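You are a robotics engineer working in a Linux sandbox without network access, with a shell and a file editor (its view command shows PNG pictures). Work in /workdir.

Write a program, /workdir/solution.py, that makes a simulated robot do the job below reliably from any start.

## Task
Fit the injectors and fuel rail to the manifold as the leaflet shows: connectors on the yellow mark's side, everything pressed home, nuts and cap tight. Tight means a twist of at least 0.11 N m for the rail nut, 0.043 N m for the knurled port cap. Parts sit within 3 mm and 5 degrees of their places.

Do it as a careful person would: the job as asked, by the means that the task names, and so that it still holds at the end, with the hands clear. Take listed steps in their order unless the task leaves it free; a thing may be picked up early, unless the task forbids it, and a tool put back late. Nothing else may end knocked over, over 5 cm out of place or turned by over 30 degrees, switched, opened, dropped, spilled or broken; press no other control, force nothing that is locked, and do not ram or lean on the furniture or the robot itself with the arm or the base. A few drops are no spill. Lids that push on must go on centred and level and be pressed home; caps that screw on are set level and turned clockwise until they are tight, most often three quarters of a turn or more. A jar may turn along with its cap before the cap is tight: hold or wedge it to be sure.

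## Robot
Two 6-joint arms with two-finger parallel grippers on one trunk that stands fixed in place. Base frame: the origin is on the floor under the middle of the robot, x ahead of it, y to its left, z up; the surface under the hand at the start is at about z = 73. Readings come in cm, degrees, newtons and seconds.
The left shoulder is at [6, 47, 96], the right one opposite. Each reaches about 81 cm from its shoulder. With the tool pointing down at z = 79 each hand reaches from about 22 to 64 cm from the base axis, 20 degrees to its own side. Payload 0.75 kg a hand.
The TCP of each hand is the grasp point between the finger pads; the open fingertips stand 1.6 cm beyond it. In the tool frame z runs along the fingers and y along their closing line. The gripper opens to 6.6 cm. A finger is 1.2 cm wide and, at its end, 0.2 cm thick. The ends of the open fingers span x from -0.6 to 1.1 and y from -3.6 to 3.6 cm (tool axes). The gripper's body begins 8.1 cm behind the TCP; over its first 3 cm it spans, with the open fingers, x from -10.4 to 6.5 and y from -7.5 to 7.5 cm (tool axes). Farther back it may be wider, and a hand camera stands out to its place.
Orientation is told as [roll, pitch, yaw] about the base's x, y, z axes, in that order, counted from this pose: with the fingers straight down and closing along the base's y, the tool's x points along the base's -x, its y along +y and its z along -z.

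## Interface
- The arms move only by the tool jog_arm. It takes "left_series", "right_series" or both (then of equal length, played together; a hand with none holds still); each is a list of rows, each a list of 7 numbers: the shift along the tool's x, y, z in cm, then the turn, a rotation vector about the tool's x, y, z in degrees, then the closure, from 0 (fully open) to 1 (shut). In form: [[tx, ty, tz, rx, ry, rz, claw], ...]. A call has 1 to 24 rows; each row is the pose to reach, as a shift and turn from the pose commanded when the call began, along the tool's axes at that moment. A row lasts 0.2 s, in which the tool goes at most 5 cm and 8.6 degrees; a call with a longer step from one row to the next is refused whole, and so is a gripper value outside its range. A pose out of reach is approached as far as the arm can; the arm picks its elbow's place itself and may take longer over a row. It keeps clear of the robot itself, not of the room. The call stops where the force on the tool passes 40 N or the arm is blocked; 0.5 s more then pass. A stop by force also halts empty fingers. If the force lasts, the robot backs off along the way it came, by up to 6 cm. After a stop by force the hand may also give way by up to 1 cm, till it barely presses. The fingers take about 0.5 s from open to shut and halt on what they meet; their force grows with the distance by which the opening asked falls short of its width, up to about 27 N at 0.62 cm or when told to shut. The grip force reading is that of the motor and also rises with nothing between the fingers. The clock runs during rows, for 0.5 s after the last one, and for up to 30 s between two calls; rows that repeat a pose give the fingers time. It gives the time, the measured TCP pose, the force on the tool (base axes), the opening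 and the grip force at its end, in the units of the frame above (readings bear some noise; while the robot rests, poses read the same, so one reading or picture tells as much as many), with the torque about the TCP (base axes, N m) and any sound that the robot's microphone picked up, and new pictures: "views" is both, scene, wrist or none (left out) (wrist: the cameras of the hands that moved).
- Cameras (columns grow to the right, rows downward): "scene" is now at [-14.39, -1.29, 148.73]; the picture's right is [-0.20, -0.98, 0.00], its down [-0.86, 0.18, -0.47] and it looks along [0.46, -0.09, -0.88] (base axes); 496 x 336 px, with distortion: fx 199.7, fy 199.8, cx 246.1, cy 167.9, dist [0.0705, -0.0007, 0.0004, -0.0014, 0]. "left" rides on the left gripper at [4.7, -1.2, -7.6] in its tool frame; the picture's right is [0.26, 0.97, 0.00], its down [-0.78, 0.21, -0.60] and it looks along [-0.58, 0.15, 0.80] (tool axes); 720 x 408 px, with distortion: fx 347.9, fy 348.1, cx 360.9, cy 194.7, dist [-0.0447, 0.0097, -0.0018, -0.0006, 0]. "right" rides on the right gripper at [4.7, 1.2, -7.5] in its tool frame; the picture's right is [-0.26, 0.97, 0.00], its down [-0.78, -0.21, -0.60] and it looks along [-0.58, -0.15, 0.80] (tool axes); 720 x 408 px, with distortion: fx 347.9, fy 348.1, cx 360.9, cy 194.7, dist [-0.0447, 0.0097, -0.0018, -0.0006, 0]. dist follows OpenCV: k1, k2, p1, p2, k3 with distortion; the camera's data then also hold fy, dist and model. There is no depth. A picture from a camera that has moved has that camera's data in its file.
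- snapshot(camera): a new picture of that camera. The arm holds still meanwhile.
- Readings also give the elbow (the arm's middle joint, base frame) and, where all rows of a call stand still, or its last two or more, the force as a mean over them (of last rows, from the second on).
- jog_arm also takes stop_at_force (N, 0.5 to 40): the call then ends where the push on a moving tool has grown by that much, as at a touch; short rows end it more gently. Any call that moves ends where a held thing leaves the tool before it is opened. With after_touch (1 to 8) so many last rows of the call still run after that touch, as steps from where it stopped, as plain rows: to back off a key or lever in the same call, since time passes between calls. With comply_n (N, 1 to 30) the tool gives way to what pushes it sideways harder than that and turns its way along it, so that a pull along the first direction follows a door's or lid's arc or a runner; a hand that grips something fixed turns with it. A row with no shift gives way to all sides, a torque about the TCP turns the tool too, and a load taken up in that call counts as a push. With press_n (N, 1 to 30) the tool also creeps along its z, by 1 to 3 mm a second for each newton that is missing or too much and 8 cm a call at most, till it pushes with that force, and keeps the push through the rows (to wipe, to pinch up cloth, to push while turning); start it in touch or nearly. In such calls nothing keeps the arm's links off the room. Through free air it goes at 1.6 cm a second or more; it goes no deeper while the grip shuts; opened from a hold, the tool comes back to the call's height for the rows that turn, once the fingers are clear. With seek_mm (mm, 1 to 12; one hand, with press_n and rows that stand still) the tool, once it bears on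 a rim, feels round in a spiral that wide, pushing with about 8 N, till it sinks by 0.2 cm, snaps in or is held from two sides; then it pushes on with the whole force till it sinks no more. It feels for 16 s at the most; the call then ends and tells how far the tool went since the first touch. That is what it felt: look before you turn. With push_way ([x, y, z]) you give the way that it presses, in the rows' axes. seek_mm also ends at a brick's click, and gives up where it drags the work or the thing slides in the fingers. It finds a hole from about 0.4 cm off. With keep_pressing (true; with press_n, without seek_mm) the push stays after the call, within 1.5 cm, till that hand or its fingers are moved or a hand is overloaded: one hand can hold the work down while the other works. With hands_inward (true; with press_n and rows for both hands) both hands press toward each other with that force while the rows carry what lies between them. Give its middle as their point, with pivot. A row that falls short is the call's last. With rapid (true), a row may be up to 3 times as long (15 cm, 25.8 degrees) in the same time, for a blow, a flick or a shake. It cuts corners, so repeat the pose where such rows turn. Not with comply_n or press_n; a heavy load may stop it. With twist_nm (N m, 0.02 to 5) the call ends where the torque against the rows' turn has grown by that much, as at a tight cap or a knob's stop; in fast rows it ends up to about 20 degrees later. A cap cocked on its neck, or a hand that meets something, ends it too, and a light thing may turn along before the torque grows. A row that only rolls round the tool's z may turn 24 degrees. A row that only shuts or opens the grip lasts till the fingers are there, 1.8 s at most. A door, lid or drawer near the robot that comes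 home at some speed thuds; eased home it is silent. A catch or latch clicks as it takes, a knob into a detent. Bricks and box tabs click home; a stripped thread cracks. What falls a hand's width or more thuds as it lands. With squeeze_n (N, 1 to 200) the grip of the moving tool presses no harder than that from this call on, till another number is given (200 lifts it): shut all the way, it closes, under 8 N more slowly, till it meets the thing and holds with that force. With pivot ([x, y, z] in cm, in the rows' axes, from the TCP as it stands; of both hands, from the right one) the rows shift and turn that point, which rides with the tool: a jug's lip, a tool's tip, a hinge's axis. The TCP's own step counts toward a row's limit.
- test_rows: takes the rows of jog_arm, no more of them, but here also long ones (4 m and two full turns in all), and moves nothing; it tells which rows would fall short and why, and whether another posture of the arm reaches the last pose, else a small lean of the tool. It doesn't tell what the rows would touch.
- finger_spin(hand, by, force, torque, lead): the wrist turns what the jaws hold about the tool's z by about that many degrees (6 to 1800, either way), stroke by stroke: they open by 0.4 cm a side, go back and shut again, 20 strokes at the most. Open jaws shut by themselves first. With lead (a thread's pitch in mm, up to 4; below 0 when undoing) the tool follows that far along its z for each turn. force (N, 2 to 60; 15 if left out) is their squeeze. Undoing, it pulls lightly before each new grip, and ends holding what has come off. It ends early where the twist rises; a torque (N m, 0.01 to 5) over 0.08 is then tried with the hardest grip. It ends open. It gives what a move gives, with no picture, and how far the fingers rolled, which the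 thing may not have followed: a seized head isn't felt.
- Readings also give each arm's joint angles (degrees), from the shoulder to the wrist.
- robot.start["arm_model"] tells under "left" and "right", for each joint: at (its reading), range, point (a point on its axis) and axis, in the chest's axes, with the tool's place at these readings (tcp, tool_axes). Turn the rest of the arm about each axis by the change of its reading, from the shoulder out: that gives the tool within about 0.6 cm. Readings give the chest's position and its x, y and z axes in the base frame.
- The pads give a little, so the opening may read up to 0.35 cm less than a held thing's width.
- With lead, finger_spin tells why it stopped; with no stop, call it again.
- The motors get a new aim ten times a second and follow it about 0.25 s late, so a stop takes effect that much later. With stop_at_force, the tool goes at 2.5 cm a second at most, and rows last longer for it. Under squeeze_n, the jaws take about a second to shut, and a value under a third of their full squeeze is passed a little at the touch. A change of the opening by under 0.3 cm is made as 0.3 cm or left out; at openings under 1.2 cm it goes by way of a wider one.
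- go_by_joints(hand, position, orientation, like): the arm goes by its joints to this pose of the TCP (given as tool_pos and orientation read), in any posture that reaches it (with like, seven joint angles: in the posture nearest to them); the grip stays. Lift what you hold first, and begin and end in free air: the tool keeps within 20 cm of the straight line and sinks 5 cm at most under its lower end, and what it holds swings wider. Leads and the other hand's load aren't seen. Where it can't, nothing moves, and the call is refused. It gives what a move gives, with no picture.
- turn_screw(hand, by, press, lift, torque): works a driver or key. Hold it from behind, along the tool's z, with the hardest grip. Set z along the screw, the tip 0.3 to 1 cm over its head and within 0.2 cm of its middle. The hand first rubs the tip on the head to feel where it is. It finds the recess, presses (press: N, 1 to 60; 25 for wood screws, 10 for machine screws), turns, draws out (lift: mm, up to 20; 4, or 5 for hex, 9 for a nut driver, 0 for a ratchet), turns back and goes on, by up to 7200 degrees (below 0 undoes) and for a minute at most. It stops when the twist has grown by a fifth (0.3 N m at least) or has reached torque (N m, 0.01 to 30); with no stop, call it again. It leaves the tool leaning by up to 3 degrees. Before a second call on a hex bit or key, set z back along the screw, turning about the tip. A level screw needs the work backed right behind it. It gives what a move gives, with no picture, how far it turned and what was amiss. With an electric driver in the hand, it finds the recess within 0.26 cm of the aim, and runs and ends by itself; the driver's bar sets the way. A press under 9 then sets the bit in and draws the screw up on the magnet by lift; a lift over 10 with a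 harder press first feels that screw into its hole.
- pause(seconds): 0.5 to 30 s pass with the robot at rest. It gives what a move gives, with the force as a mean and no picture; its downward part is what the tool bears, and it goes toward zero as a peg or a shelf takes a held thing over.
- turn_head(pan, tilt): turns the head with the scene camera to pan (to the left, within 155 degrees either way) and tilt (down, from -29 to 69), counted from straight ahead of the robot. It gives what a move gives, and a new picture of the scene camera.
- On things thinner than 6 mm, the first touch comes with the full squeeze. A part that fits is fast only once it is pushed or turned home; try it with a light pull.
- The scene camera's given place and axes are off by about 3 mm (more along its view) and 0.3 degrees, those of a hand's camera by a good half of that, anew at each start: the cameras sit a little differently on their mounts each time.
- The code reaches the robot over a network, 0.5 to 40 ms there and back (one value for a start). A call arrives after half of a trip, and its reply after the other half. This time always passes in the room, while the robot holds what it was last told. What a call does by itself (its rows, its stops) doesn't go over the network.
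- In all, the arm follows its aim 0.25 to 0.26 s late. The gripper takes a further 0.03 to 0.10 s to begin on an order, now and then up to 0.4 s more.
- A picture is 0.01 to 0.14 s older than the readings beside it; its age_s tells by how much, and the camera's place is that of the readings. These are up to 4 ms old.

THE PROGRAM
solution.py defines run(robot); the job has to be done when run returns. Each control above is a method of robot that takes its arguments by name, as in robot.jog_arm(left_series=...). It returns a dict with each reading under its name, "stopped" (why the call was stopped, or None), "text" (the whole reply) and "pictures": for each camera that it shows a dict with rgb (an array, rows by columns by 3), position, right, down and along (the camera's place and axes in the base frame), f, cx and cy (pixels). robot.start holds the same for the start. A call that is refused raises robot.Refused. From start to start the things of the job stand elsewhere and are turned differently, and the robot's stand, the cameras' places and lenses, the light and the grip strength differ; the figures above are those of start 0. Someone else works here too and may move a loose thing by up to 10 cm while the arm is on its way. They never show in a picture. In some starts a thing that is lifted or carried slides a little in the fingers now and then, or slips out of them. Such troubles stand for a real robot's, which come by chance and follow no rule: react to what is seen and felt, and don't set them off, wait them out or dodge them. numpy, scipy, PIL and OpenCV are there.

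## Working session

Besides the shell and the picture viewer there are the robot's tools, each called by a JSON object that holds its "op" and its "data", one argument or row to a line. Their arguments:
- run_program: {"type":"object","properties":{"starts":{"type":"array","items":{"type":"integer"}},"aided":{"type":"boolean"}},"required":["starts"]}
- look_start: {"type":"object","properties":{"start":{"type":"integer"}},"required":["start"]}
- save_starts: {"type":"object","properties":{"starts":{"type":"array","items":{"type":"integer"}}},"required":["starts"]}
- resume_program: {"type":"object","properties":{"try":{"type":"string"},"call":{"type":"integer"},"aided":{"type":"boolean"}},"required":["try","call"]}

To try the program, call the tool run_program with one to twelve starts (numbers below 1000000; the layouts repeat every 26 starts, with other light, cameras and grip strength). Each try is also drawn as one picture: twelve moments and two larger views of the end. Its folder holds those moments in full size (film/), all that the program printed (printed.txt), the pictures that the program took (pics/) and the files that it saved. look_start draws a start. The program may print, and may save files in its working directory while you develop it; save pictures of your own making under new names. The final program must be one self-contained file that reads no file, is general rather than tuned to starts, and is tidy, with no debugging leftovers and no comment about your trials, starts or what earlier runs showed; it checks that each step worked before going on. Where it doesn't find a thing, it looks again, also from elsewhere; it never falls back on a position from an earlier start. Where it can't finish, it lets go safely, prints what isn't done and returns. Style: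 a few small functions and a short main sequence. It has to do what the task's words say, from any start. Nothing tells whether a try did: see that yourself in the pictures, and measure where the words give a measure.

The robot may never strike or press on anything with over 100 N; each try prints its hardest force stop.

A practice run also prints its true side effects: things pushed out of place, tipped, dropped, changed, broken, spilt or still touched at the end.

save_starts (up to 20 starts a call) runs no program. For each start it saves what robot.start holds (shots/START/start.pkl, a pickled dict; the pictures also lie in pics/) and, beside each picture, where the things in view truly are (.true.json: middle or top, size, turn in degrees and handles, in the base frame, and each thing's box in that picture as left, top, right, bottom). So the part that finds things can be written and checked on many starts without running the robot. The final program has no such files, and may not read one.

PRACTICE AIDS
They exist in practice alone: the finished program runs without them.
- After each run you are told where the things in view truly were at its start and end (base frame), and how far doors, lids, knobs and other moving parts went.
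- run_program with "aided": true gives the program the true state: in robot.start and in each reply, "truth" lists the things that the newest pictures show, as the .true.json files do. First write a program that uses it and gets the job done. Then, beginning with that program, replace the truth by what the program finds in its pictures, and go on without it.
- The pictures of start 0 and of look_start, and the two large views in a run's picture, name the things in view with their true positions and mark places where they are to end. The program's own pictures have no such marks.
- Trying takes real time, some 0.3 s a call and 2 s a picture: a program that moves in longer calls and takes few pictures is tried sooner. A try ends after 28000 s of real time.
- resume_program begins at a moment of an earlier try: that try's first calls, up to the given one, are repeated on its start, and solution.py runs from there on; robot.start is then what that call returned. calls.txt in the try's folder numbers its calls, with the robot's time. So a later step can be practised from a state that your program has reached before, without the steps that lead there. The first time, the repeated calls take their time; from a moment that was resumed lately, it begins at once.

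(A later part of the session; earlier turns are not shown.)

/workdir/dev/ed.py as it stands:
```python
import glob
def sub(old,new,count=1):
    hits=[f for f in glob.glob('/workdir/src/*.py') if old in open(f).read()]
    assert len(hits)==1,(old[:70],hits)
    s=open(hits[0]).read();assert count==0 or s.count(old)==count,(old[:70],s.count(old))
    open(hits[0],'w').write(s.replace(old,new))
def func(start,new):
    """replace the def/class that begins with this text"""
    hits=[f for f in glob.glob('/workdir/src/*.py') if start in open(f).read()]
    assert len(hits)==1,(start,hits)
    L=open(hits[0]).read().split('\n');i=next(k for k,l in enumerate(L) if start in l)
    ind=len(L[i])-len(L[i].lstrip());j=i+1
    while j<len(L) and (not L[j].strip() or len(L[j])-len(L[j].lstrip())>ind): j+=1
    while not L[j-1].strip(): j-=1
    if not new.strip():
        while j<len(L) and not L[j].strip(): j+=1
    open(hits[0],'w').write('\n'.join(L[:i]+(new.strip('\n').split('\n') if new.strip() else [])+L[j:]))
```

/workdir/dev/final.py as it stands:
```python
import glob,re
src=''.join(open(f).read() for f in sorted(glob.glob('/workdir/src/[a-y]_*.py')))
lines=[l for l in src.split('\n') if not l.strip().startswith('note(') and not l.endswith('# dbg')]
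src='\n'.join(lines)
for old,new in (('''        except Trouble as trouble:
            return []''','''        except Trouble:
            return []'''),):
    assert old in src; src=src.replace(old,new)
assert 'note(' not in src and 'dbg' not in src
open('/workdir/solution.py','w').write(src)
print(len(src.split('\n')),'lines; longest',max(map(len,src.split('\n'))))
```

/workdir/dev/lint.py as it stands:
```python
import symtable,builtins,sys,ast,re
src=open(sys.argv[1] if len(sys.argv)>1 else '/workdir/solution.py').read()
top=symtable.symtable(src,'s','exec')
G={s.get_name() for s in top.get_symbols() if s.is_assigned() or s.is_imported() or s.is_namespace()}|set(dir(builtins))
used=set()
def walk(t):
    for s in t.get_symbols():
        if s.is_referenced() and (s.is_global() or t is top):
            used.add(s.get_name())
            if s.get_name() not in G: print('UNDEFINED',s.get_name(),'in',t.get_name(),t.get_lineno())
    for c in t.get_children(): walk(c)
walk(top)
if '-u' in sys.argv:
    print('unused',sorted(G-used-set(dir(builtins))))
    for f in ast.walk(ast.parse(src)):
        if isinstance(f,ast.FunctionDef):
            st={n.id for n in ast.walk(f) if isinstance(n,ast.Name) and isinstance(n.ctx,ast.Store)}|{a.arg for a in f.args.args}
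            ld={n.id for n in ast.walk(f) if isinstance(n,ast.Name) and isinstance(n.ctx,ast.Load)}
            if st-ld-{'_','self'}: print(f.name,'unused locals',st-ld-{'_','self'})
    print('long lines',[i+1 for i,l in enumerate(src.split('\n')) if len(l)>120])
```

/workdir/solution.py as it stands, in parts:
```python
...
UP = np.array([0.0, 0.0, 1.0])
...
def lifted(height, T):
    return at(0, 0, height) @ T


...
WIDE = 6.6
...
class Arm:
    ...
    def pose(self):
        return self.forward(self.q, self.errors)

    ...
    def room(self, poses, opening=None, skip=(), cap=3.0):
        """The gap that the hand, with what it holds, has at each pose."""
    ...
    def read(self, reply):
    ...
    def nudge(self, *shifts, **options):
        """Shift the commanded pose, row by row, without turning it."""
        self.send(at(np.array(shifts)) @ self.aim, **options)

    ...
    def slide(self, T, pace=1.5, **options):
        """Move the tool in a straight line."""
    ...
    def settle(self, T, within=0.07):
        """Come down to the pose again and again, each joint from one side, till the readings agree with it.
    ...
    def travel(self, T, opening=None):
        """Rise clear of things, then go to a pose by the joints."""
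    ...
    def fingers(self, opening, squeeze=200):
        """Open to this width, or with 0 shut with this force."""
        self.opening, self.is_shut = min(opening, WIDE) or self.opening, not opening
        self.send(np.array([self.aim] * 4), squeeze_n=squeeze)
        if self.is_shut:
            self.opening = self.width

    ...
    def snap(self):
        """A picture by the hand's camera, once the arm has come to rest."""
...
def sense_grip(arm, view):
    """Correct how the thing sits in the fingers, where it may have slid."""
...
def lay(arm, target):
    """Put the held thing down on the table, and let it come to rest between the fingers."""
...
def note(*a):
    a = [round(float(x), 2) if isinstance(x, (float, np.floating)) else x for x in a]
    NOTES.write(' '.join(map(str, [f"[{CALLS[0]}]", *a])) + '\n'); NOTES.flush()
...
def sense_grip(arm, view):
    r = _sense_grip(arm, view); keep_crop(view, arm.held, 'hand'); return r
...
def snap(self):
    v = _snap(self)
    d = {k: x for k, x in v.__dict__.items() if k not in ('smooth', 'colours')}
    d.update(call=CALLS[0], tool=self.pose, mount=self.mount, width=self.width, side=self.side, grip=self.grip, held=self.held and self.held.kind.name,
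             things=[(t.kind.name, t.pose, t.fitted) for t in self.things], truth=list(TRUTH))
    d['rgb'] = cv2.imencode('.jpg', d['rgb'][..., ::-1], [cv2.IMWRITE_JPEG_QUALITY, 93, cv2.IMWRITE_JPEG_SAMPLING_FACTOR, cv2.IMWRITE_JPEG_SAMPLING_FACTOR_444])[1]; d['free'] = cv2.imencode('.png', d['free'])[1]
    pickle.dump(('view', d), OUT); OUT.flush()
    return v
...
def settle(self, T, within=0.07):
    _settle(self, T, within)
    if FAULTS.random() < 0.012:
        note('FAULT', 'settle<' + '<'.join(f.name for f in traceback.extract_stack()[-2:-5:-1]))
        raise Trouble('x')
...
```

```bash
cd /workdir && python3 - <<'E'
exec(open('dev/ed.py').read())
func("def lay(",'''def lay(arm, target):
    """Put the held thing down on the table, and let it come to rest between the fingers."""
    thing = arm.held
    arm.travel(lifted(3, target @ arm.grip))
    sense_grip(arm, arm.snap())
    arm.settle(lifted(0.6, target @ arm.grip), 0.2)
    arm.nudge(-0.4 * UP, -0.7 * UP)
    thing.pose, arm.held = target, None
    arm.fingers(arm.opening + 0.6)
    arm.slide(lifted(0.4, arm.pose), 0.5)       # the fingertips must be off the table when they open wide
    has_room = arm.room(lifted(np.arange(8), arm.pose), min(arm.opening + 1.8, WIDE), [thing]).min() > 0.1
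    note("lay", has_room, arm.pose[2, 1], arm.force)
    for wider in (0, 1.8 if has_room else 0.4):
        arm.fingers(arm.opening + wider)
    arm.slide(lifted(2.6, arm.pose))
''')
E
python3 dev/final.py && python3 dev/lint.py && python3 -m py_compile solution.py && wc -l solution.py && grep -n -E "note\(|dbg|truth|open\(" solution.py; awk 'length>120' solution.py | wc -l; cp solution.py dev/final_065.py; rm -rf dev/src_065; cp -r src dev/src_065
```

```text
2068 lines; longest 120
2067 solution.py
1496:def is_open(bench, thing, paths):
1508:    onward[~is_open(bench, rail, paths)] = np.inf
1544:    costs[~is_open(bench, thing, paths)] = np.inf
0
```

{"op": "run_program", "data": {
  "starts": [238,239,240,241,242,243,244,245,246,247,248,249]
}}

```text
start 238: the program ran to its end; ended at 2556 s after 1610 calls; force stops 0; side effects: none; picture: runs/065_start238/film.png
truly, at the start (base frame, cm): orange injector seal middle [70.4, 20.3, 73.5], turned -49.0 degrees; orange injector seal middle [28.3, 37.3, 73.5], turned -31.0 degrees; orange injector seal middle [56.1, 33.5, 73.5], turned -63.0 degrees; orange injector seal middle [36.9, 37.3, 73.5], turned 31.0 degrees; rail spacer middle [23.8, -17.1, 74.2], turned -42.0 degrees; rail spacer middle [28.4, -35.4, 74.2], turned 46.0 degrees; red fuel rail middle [30.4, 5.1, 75.3], turned 75.0 degrees; tested injector middle [40.3, 43.8, 73.9], turned -76.0 degrees; tested injector middle [55.0, 42.9, 73.9], turned 160.0 degrees; tested injector middle [36.4, 27.4, 73.9], turned -145.0 degrees; tested injector middle [47.6, 9.9, 74.7], turned 88.0 degrees; rail nut middle [41.2, -41.3, 73.5], turned -67.0 degrees; rail nut middle [28.4, -27.8, 73.5], turned -111.0 degrees; pressure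 regulator middle [43.4, 16.9, 75.1], turned 113.0 degrees; knurled port cap middle [34.6, -36.7, 73.8], turned -164.0 degrees; drilled board middle [48.8, 26.5, 74.2], turned -89.0 degrees
truly, at the end (base frame, cm): orange injector seal middle [41.5, -1.0, 77.3], turned -48.0 degrees; orange injector seal middle [41.5, 7.0, 77.4], turned 122.0 degrees; rail spacer middle [45.7, 3.0, 83.3], turned 112.0 degrees; red fuel rail middle [43.6, -4.1, 84.2], turned -90.0 degrees; tested injector middle [40.5, -9.0, 79.6], turned -88.0 degrees; tested injector middle [40.5, -17.0, 79.6], turned -91.0 degrees; tested injector middle [40.5, 7.0, 79.6], turned -90.0 degrees; tested injector middle [40.5, -1.0, 79.6], turned -89.0 degrees; rail nut middle [45.7, 3.0, 85.5], turned 139.0 degrees; pressure regulator middle [41.5, -19.3, 87.7], turned 83.0 degrees; knurled port cap middle [41.5, 9.3, 86.3], turned -105.0 degrees
All parts are fitted.

start 239: the program ran to its end; ended at 2888 s after 1752 calls; force stops 0; side effects: none; picture: runs/065_start239/film.png
truly, at the start (base frame, cm): orange injector seal middle [42.4, 23.6, 73.5], turned 44.0 degrees; orange injector seal middle [71.9, 30.9, 73.5], turned 177.0 degrees; orange injector seal middle [54.3, 40.6, 73.5], turned 4.0 degrees; orange injector seal middle [51.3, 34.4, 73.5], turned 105.0 degrees; rail spacer middle [53.7, -25.3, 74.2], turned 88.0 degrees; rail spacer middle [72.1, -22.0, 74.2], turned 13.0 degrees; red fuel rail middle [43.2, -17.9, 75.3], turned -97.0 degrees; tested injector middle [46.3, 16.7, 73.9], turned -165.0 degrees; tested injector middle [45.8, 30.7, 73.9], turned 163.0 degrees; tested injector middle [56.6, 28.7, 73.9], turned -129.0 degrees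; tested injector middle [44.3, 40.1, 73.9], turned -48.0 degrees; rail nut middle [62.7, -23.1, 73.5], turned -167.0 degrees; pressure regulator middle [67.9, 18.3, 75.1], turned 0.0 degrees; knurled port cap middle [67.8, -24.2, 73.8], turned -154.0 degrees
truly, at the end (base frame, cm): orange injector seal middle [56.5, 12.0, 77.4], turned 11.0 degrees; red fuel rail middle [58.6, 0.9, 84.2], turned -90.0 degrees; tested injector middle [55.5, 12.0, 79.6], turned -91.0 degrees; rail nut middle [60.7, 8.0, 85.5], turned -27.0 degrees; pressure regulator middle [56.4, -14.3, 87.7], turned -165.0 degrees; knurled port cap middle [56.5, 14.3, 86.3], turned -137.0 degrees
All parts are fitted.

start 240: the program ran to its end; ended at 662 s after 422 calls; force stops 0; side effects: none; picture: runs/065_start240/film.png
truly, at the start (base frame, cm): orange injector seal middle [39.3, 13.5, 73.5], turned -103.0 degrees; orange injector seal middle [61.5, 37.4, 73.5], turned -31.0 degrees; orange injector seal middle [32.3, 21.4, 73.5], turned 105.0 degrees; orange injector seal middle [36.2, 20.2, 73.5], turned 68.0 degrees; rail spacer middle [49.1, -33.7, 74.2], turned 15.0 degrees; rail spacer middle [48.3, -37.9, 74.2], turned -171.0 degrees; red fuel rail middle [34.9, -9.0, 75.3], turned -72.0 degrees; tested injector middle [44.1, 40.9, 73.9], turned 94.0 degrees; tested injector middle [69.1, 18.1, 73.9], turned 107.0 degrees; tested injector middle [35.1, 29.9, 73.9], turned 43.0 degrees; tested injector middle [30.9, 15.0, 73.9], turned 150.0 degrees; rail nut middle [38.8, -35.5, 73.5], turned 61.0 degrees; rail nut middle [31.7, -42.5, 73.5], turned -134.0 degrees; pressure regulator middle [38.2, 23.6, 75.1], turned -131.0 degrees; knurled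 port cap middle [54.2, -19.5, 73.8], turned 89.0 degrees; drilled board middle [48.0, 22.5, 74.2], turned -90.0 degrees
truly, at the end (base frame, cm): orange injector seal middle [41.5, 2.0, 77.4], turned -173.0 degrees; orange injector seal middle [33.5, 6.7, 73.5], turned -159.0 degrees; rail spacer middle [49.1, -33.7, 74.2], turned 15.0 degrees; rail spacer middle [48.3, -37.9, 74.2], turned -171.0 degrees; red fuel rail middle [34.9, -9.0, 75.3], turned -72.0 degrees; tested injector middle [44.1, 40.9, 73.9], turned 94.0 degrees; tested injector middle [69.1, 18.1, 73.9], turned 107.0 degrees; tested injector middle [35.1, 29.9, 73.9], turned 43.0 degrees; tested injector middle [30.9, 15.0, 73.9], turned 150.0 degrees; rail nut middle [38.8, -35.5, 73.5], turned 61.0 degrees; rail nut middle [31.7, -42.5, 73.5], turned -134.0 degrees; pressure regulator middle [38.2, 23.6, 75.1], turned -131.0 degrees
Trouble: the left hand is held up
Trouble: the left arm fell short of its goal
Trouble: the left hand is held up
Trouble: the left hand is held up
Trouble: the left hand is held up
Trouble: the left hand is held up
Trouble: the left arm fell short of its goal
Trouble: the left hand is held up
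Trouble: the left hand is held up
Trouble: the left hand is held up
Not fitted: seal, injector, injector, injector, injector, spacer, spacer, rail, nut, nut, regulator, cap

start 241: the program ran to its end; ended at 2427 s after 1474 calls; force stops 0; side effects: none; picture: runs/065_start241/film.png
truly, at the start (base frame, cm): orange injector seal middle [32.2, -0.8, 73.5], turned 95.0 degrees; orange injector seal middle [56.5, 9.9, 73.5], turned 120.0 degrees; orange injector seal middle [37.9, 21.0, 73.5], turned 0.0 degrees; orange injector seal middle [32.6, 37.6, 73.5], turned 151.0 degrees; rail spacer middle [55.1, -13.7, 74.2], turned 51.0 degrees; rail spacer middle [49.9, -30.9, 74.2], turned -145.0 degrees; red fuel rail middle [30.5, -23.6, 75.3], turned -96.0 degrees; tested injector middle [43.5, 36.0, 73.9], turned -62.0 degrees; tested injector middle [62.9, 27.7, 73.9], turned -55.0 degrees; tested injector middle [30.1, 10.9, 73.9], turned 115.0 degrees; tested injector middle [29.3, 25.3, 73.9], turned -39.0 degrees; rail nut middle [41.4, -50.2, 73.5], turned -33.0 degrees; pressure regulator middle [37.1, 33.3, 75.1], turned -100.0 degrees; knurled port cap middle [40.2, -28.9, 73.8], turned 23.0 degrees; drilled board middle [48.0, 22.5, 74.2], turned -90.0 degrees
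truly, at the end (base frame, cm): orange injector seal middle [41.5, 2.0, 77.4], turned -173.0 degrees; orange injector seal middle [41.5, -6.0, 77.3], turned 138.0 degrees; orange injector seal middle [41.5, -14.0, 77.4], turned -111.0 degrees; orange injector seal middle [41.5, -22.1, 77.4], turned 64.0 degrees; rail spacer middle [45.7, -2.0, 83.3], turned 92.0 degrees; rail spacer middle [45.7, -18.0, 83.3], turned 94.0 degrees; red fuel rail middle [43.6, -9.1, 84.2], turned -90.0 degrees; tested injector middle [40.5, -22.0, 79.6], turned -91.0 degrees; tested injector middle [40.5, -14.0, 79.6], turned -89.0 degrees; tested injector middle [40.5, 2.0, 79.6], turned -90.0 degrees; tested injector middle [40.5, -6.0, 79.6], turned -89.0 degrees; rail nut middle [45.7, -18.0, 85.5], turned 41.0 degrees; rail nut middle [45.7, -2.0, 85.5], turned -53.0 degrees; pressure regulator middle [41.4, -24.3, 87.7], turned 173.0 degrees; knurled port cap middle [41.5, 4.3, 86.3], turned -80.0 degrees
All parts are fitted.

start 242: the program ran to its end; ended at 2283 s after 1457 calls; force stops 0; side effects: none; picture: runs/065_start242/film.png
truly, at the start (base frame, cm): orange injector seal middle [34.2, 14.3, 73.5], turned 27.0 degrees; orange injector seal middle [45.6, 23.0, 73.5], turned 158.0 degrees; orange injector seal middle [25.2, 11.5, 73.5], turned -102.0 degrees; orange injector seal middle [58.7, 10.6, 73.5], turned 68.0 degrees; rail spacer middle [32.8, -37.1, 74.2], turned 31.0 degrees; rail spacer middle [31.1, -49.4, 74.2], turned -16.0 degrees; red fuel rail middle [27.1, -8.7, 75.3], turned 78.0 degrees; tested injector middle [63.6, -6.8, 73.9], turned -26.0 degrees; tested injector middle [39.0, -1.2, 73.9], turned 91.0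 degrees; tested injector middle [58.3, -17.3, 73.9], turned -18.0 degrees; tested injector middle [55.7, -2.2, 73.9], turned 146.0 degrees; rail nut middle [27.6, -35.3, 73.5], turned 8.0 degrees; rail nut middle [26.9, -31.0, 73.5], turned 50.0 degrees; pressure regulator middle [53.2, 15.4, 75.1], turned 71.0 degrees; knurled port cap middle [38.0, -56.2, 73.8], turned 83.0 degrees; drilled board middle [48.0, 7.5, 74.2], turned -90.0 degrees
truly, at the end (base frame, cm): orange injector seal middle [41.5, -29.0, 77.4], turned 117.0 degrees; orange injector seal middle [41.5, -21.0, 77.4], turned -125.0 degrees; red fuel rail middle [43.6, -24.1, 84.2], turned -90.0 degrees; tested injector middle [40.5, -37.0, 79.6], turned -91.0 degrees; tested injector middle [40.5, -13.0, 79.6], turned -90.0 degrees; tested injector middle [40.5, -21.0, 79.6], turned -90.0 degrees; tested injector middle [40.5, -29.0, 79.6], turned -91.0 degrees; pressure regulator middle [41.5, -39.3, 87.7], turned -7.0 degrees; knurled port cap middle [41.5, -10.7, 86.3], turned -154.0 degrees
All parts are fitted.

start 243: the program ran to its end; ended at 2758 s after 1730 calls; force stops 3, the hardest at 40 N; side effects: none; picture: runs/065_start243/film.png
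truly, at the start (base frame, cm): orange injector seal middle [51.6, 14.1, 73.5], turned 138.0 degrees; orange injector seal middle [52.0, 19.0, 73.5], turned -12.0 degrees; orange injector seal middle [42.4, 11.5, 73.5], turned 117.0 degrees; orange injector seal middle [56.7, 14.3, 73.5], turned 55.0 degrees; rail spacer middle [48.4, -14.8, 74.2], turned -157.0 degrees; rail spacer middle [48.3, -44.2, 74.2], turned -6.0 degrees; red fuel rail middle [42.4, -10.8, 75.3], turned -90.0 degrees; tested injector middle [53.6, 8.1, 73.9], turned 71.0 degrees; tested injector middle [74.3, 27.3, 73.9], turned 146.0 degrees; tested injector middle [50.5, 25.2, 73.9], turned 83.0 degrees; tested injector middle [69.8, 36.1, 73.9], turned 162.0 degrees; rail nut middle [62.1, -37.4, 73.5], turned -53.0 degrees; pressure regulator middle [50.0, 37.6, 75.1], turned 168.0 degrees; knurled port cap middle [57.2, -27.9, 73.8], turned -130.0 degrees
truly, at the end (base frame, cm): orange injector seal middle [56.5, 2.0, 77.4], turned 32.0 degrees; rail spacer middle [60.7, -2.0, 83.3], turned -111.0 degrees; rail spacer middle [60.7, -18.0, 83.3], turned 129.0 degrees; red fuel rail middle [58.6, -9.1, 84.2], turned -90.0 degrees; tested injector middle [55.5, 2.0, 79.6], turned -90.0 degrees; tested injector middle [55.5, -14.0, 79.6], turned -90.0 degrees; tested injector middle [55.5, -6.1, 79.6], turned -88.0 degrees; tested injector middle [55.5, -22.0, 79.6], turned -90.0 degrees; rail nut middle [60.7, -2.0, 85.5], turned -10.0 degrees; pressure regulator middle [56.4, -24.3, 87.7], turned -165.0 degrees; knurled port cap middle [56.5, 4.3, 86.3], turned -20.0 degrees
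Trouble: the injector slipped from the fingers
Trouble: the right arm was stopped: stopped in row 10 (right hand): the force on the tool passed its limit at 40 N (the readings are from after the stop); the commanded pose is now the measured one
Trouble: the nut slipped from the fingers
Trouble: the right arm cannot reach that far
All parts are fitted.

start 244: the program ran to its end; ended at 2558 s after 1626 calls; force stops 0; side effects: none; picture: runs/065_start244/film.png
truly, at the start (base frame, cm): orange injector seal middle [46.1, 27.3, 73.5], turned -69.0 degrees; orange injector seal middle [35.3, 22.6, 73.5], turned -51.0 degrees; orange injector seal middle [31.0, 20.4, 73.5], turned 54.0 degrees; orange injector seal middle [45.6, 20.7, 73.5], turned 100.0 degrees; rail spacer middle [62.0, -21.4, 74.2], turned 111.0 degrees; red fuel rail middle [39.1, -2.4, 75.3], turned -97.0 degrees; tested injector middle [66.0, 30.6, 73.9], turned -34.0 degrees; tested injector middle [35.7, 39.2, 73.9], turned 61.0 degrees; tested injector middle [57.6, 43.7, 73.9], turned 6.0 degrees; tested injector middle [61.3, 12.4, 73.9], turned -20.0 degrees; rail nut middle [34.3, -22.5, 73.5], turned 2.0 degrees; rail nut middle [43.3, -29.6, 73.5], turned 163.0 degrees; pressure regulator middle [45.2, 40.0, 75.1], turned 36.0 degrees; knurled port cap middle [30.9, -16.8, 73.8], turned -121.0 degrees
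truly, at the end (base frame, cm): orange injector seal middle [46.5, 7.0, 77.4], turned -24.0 degrees; orange injector seal middle [46.5, -1.0, 77.4], turned 14.0 degrees; red fuel rail middle [48.6, -4.1, 84.2], turned -90.0 degrees; tested injector middle [45.5, 7.0, 79.6], turned -89.0 degrees; tested injector middle [45.5, -17.0, 79.6], turned -91.0 degrees; tested injector middle [45.5, -1.0, 79.6], turned -90.0 degrees; pressure regulator middle [46.5, -19.3, 87.7], turned 165.0 degrees; knurled port cap middle [46.5, 9.3, 86.3], turned -12.0 degrees
Trouble: the right arm cannot reach that far
All parts are fitted.

start 245: the program ran to its end; ended at 2433 s after 1502 calls; force stops 0; side effects: none; picture: runs/065_start245/film.png
truly, at the start (base frame, cm): orange injector seal middle [36.3, 33.1, 73.5], turned 17.0 degrees; orange injector seal middle [57.1, 7.6, 73.5], turned -49.0 degrees; orange injector seal middle [57.2, -11.9, 73.5], turned 14.0 degrees; rail spacer middle [46.9, -40.5, 74.2], turned 128.0 degrees; rail spacer middle [63.1, -46.2, 74.2], turned 18.0 degrees; red fuel rail middle [29.7, -14.1, 75.3], turned -90.0 degrees; tested injector middle [37.1, 15.4, 73.9], turned -115.0 degrees; tested injector middle [54.8, 17.3, 73.9], turned 74.0 degrees; tested injector middle [27.7, 10.8, 73.9], turned 127.0 degrees; tested injector middle [55.1, 1.4, 74.1], turned 93.0 degrees; rail nut middle [31.8, -36.1, 73.5], turned 79.0 degrees; pressure regulator middle [30.8, 8.1, 75.0], turned -18.0 degrees; knurled port cap middle [57.7, -35.8, 73.8], turned 52.0 degrees; drilled board middle [48.0, 17.5, 74.2], turned -90.0 degrees; leaflet middle [71.5, -2.0, 86.3], turned -95.0 degrees
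truly, at the end (base frame, cm): orange injector seal middle [41.5, -27.0, 77.4], turned 18.0 degrees; orange injector seal middle [41.5, -19.0, 77.4], turned 100.0 degrees; orange injector seal middle [41.5, -3.0, 77.4], turned -2.0 degrees; red fuel rail middle [43.6, -14.1, 84.2], turned -90.0 degrees; tested injector middle [40.5, -19.0, 79.6], turned -91.0 degrees; tested injector middle [40.5, -27.0, 79.6], turned -90.0 degrees; tested injector middle [40.5, -11.0, 79.6], turned -91.0 degrees; tested injector middle [40.5, -3.0, 79.6], turned -90.0 degrees; pressure regulator middle [41.5, -29.3, 87.7], turned -125.0 degrees
All parts are fitted.

start 246: the program ran to its end; ended at 2453 s after 1550 calls; force stops 0; side effects: none; picture: runs/065_start246/film.png
truly, at the start (base frame, cm): orange injector seal middle [26.8, -2.9, 73.5], turned 178.0 degrees; orange injector seal middle [31.5, 16.6, 73.5], turned -177.0 degrees; orange injector seal middle [66.0, 21.4, 73.5], turned -75.0 degrees; orange injector seal middle [35.9, 17.0, 73.5], turned -18.0 degrees; rail spacer middle [32.7, -58.4, 74.2], turned 179.0 degrees; rail spacer middle [38.7, -46.5, 74.2], turned -66.0 degrees; red fuel rail middle [29.6, -33.7, 75.3], turned -101.0 degrees; tested injector middle [26.2, 4.2, 73.9], turned 3.0 degrees; tested injector middle [42.5, 6.1, 73.9], turned -171.0 degrees; tested injector middle [32.1, -7.8, 73.9], turned -31.0 degrees; tested injector middle [53.7, -5.2, 73.9], turned -129.0 degrees; rail nut middle [43.2, -42.9, 73.5], turned -159.0 degrees; rail nut middle [57.9, -25.5, 73.5], turned 84.0 degrees; pressure regulator middle [50.2, 22.9, 75.1], turned -180.0 degrees; drilled board middle [48.0, 7.5, 74.2],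 turned -90.0 degrees
truly, at the end (base frame, cm): orange injector seal middle [41.4, -29.0, 77.4], turned 64.0 degrees; orange injector seal middle [41.5, -21.0, 77.4], turned 74.0 degrees; rail spacer middle [45.6, -33.0, 83.3], turned -101.0 degrees; rail spacer middle [45.7, -17.0, 83.3], turned 135.0 degrees; red fuel rail middle [43.6, -24.1, 84.2], turned -90.0 degrees; tested injector middle [40.5, -37.0, 79.6], turned -90.0 degrees; tested injector middle [40.5, -29.0, 79.6], turned -91.0 degrees; tested injector middle [40.5, -13.0, 79.6], turned -90.0 degrees; tested injector middle [40.5, -21.0, 79.6], turned -90.0 degrees; rail nut middle [45.7, -33.0, 85.5], turned 50.0 degrees; rail nut middle [45.7, -17.0, 85.5], turned 39.0 degrees; pressure regulator middle [41.5, -39.3, 87.7], turned -158.0 degrees; knurled port cap middle [41.4, -10.7, 86.3], turned 8.0 degrees
All parts are fitted.

start 247: the program ran to its end; ended at 2520 s after 1600 calls; force stops 0; side effects: none; picture: runs/065_start247/film.png
truly, at the start (base frame, cm): orange injector seal middle [55.3, 18.9, 73.5], turned 106.0 degrees; orange injector seal middle [27.4, 0.0, 73.5], turned 120.0 degrees; orange injector seal middle [54.1, 1.4, 73.5], turned 72.0 degrees; orange injector seal middle [29.7, 6.2, 73.5], turned -22.0 degrees; rail spacer middle [35.9, -22.2, 74.2], turned -13.0 degrees; rail spacer middle [30.0, -50.0, 74.2], turned 80.0 degrees; red fuel rail middle [29.7, -24.1, 75.3], turned -90.0 degrees; tested injector middle [41.2, 9.2, 74.1], turned -64.0 degrees; tested injector middle [46.4, -8.3, 74.5], turned 94.0 degrees; tested injector middle [55.0, 26.2, 73.9], turned 90.0 degrees; tested injector middle [37.5, 12.1, 73.8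], turned 78.0 degrees; rail nut middle [23.6, -32.8, 73.5], turned 21.0 degrees; rail nut middle [54.9, -29.0, 73.5], turned 99.0 degrees; pressure regulator middle [37.1, -1.3, 75.1], turned 126.0 degrees; knurled port cap middle [35.3, -49.8, 73.8], turned -116.0 degrees; drilled board middle [48.0, 7.5, 74.2], turned -90.0 degrees
truly, at the end (base frame, cm): orange injector seal middle [41.4, -21.0, 77.3], turned -23.0 degrees; orange injector seal middle [41.5, -29.0, 77.4], turned 109.0 degrees; red fuel rail middle [43.6, -24.1, 84.2], turned -90.0 degrees; tested injector middle [40.5, -21.0, 79.6], turned -91.0 degrees; tested injector middle [40.5, -13.0, 79.6], turned -90.0 degrees; tested injector middle [40.5, -37.0, 79.6], turned -90.0 degrees; tested injector middle [40.5, -29.0, 79.6], turned -91.0 degrees; pressure regulator middle [41.5, -39.3, 87.7], turned 150.0 degrees; knurled port cap middle [41.5, -10.7, 86.3], turned 81.0 degrees
All parts are fitted.

start 248: the program ran to its end; ended at 2546 s after 1630 calls; force stops 0; side effects: none; picture: runs/065_start248/film.png
truly, at the start (base frame, cm): orange injector seal middle [41.0, 34.1, 73.5], turned 58.0 degrees; orange injector seal middle [39.9, 47.3, 73.5], turned -19.0 degrees; orange injector seal middle [39.9, 30.1, 73.5], turned -161.0 degrees; rail spacer middle [51.3, -31.4, 74.2], turned -86.0 degrees; rail spacer middle [38.1, -19.3, 74.2], turned 10.0 degrees; red fuel rail middle [30.1, -11.9, 75.3], turned 90.0 degrees; tested injector middle [63.8, 48.3, 73.9], turned 145.0 degrees; tested injector middle [35.7, 10.7, 73.9], turned 161.0 degrees; tested injector middle [55.8, 27.6, 73.9], turned 172.0 degrees; tested injector middle [34.4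, 40.8, 73.9], turned 55.0 degrees; rail nut middle [59.4, 8.5, 73.5], turned 114.0 degrees; rail nut middle [42.7, -29.3, 73.5], turned -44.0 degrees; pressure regulator middle [57.4, 22.6, 75.1], turned 114.0 degrees; knurled port cap middle [44.5, -39.9, 73.8], turned 107.0 degrees; leaflet middle [73.6, -4.8, 86.3], turned -94.0 degrees; drilled board middle [48.0, 37.5, 74.2], turned -90.0 degrees
truly, at the end (base frame, cm): orange injector seal middle [41.5, 9.0, 77.3], turned -2.0 degrees; orange injector seal middle [41.5, 17.0, 77.4], turned -81.0 degrees; rail spacer middle [45.7, 13.0, 83.3], turned -7.0 degrees; red fuel rail middle [43.6, 5.9, 84.2], turned -90.0 degrees; tested injector middle [40.5, 17.0, 79.6], turned -91.0 degrees; tested injector middle [40.5, 1.0, 79.6], turned -92.0 degrees; tested injector middle [40.5, -7.0, 79.6], turned -90.0 degrees; tested injector middle [40.5, 9.0, 79.6], turned -89.0 degrees; rail nut middle [45.7, 13.0, 85.5], turned 67.0 degrees; pressure regulator middle [41.4, -9.3, 87.7], turned 88.0 degrees; knurled port cap middle [41.5, 19.3, 86.3], turned -97.0 degrees; drilled board middle [48.0, 37.5, 74.2], turned -90.0 degrees
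All parts are fitted.

start 249: the program ran to its end; ended at 3045 s after 1859 calls; force stops 0; side effects: none; picture: runs/065_start249/film.png
truly, at the start (base frame, cm): orange injector seal middle [55.2, 22.9, 73.5], turned 60.0 degrees; orange injector seal middle [44.2, 16.8, 73.5], turned -160.0 degrees; orange injector seal middle [54.7, 38.7, 73.5], turned 71.0 degrees; rail spacer middle [67.9, -42.3, 74.2], turned 13.0 degrees; rail spacer middle [46.8, -35.6, 74.2], turned -43.0 degrees; red fuel rail middle [43.7, -3.1, 75.3], turned -92.0 degrees; tested injector middle [45.0, 42.7, 73.9], turned 100.0 degrees; tested injector middle [53.2, 31.8, 73.9], turned -85.0 degrees; tested injector middle [65.5, 50.3, 73.9], turned 130.0 degrees; tested injector middle [48.3, 23.4, 73.9], turned -115.0 degrees; rail nut middle [37.0, -22.1, 73.5], turned -41.0 degrees; pressure regulator middle [70.0, 27.3, 75.1], turned -147.0 degrees; knurled port cap middle [52.2, -11.8, 73.8], turned 146.0 degrees
truly, at the end (base frame, cm): orange injector seal middle [56.5, 12.0, 77.3], turned 117.0 degrees; red fuel rail middle [58.6, 0.9, 84.2], turned -90.0 degrees; tested injector middle [55.5, 12.0, 79.6], turned -91.0 degrees; tested injector middle [55.5, -4.0, 79.6], turned -90.0 degrees; tested injector middle [55.5, -12.0, 79.6], turned -89.0 degrees; tested injector middle [55.5, 4.0, 79.6], turned -90.0 degrees; rail nut middle [60.7, 8.0, 85.5], turned -145.0 degrees; pressure regulator middle [56.5, -14.3, 87.7], turned -151.0 degrees; knurled port cap middle [56.5, 14.3, 86.3], turned -149.0 degrees
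Trouble: there is no way to get hold of the injector
All parts are fitted.
```

```bash
cd /workdir; ls runs | tail -15; ls runs/065_start240; cat runs/065_start240/printed.txt; wc -l runs/065_start240/calls.txt
```

```text
064_start230
064_start231
064_start232
065_start238
065_start239
065_start240
065_start241
065_start242
065_start243
065_start244
065_start245
065_start246
065_start247
065_start248
065_start249
calls.txt
film
film.png
pics
printed.txt
solution.py
Trouble: the left hand is held up
Trouble: the left arm fell short of its goal
Trouble: the left hand is held up
Trouble: the left hand is held up
Trouble: the left hand is held up
Trouble: the left hand is held up
Trouble: the left arm fell short of its goal
Trouble: the left hand is held up
Trouble: the left hand is held up
Trouble: the left hand is held up
Not fitted: seal, injector, injector, injector, injector, spacer, spacer, rail, nut, nut, regulator, cap
422 runs/065_start240/calls.txt
```

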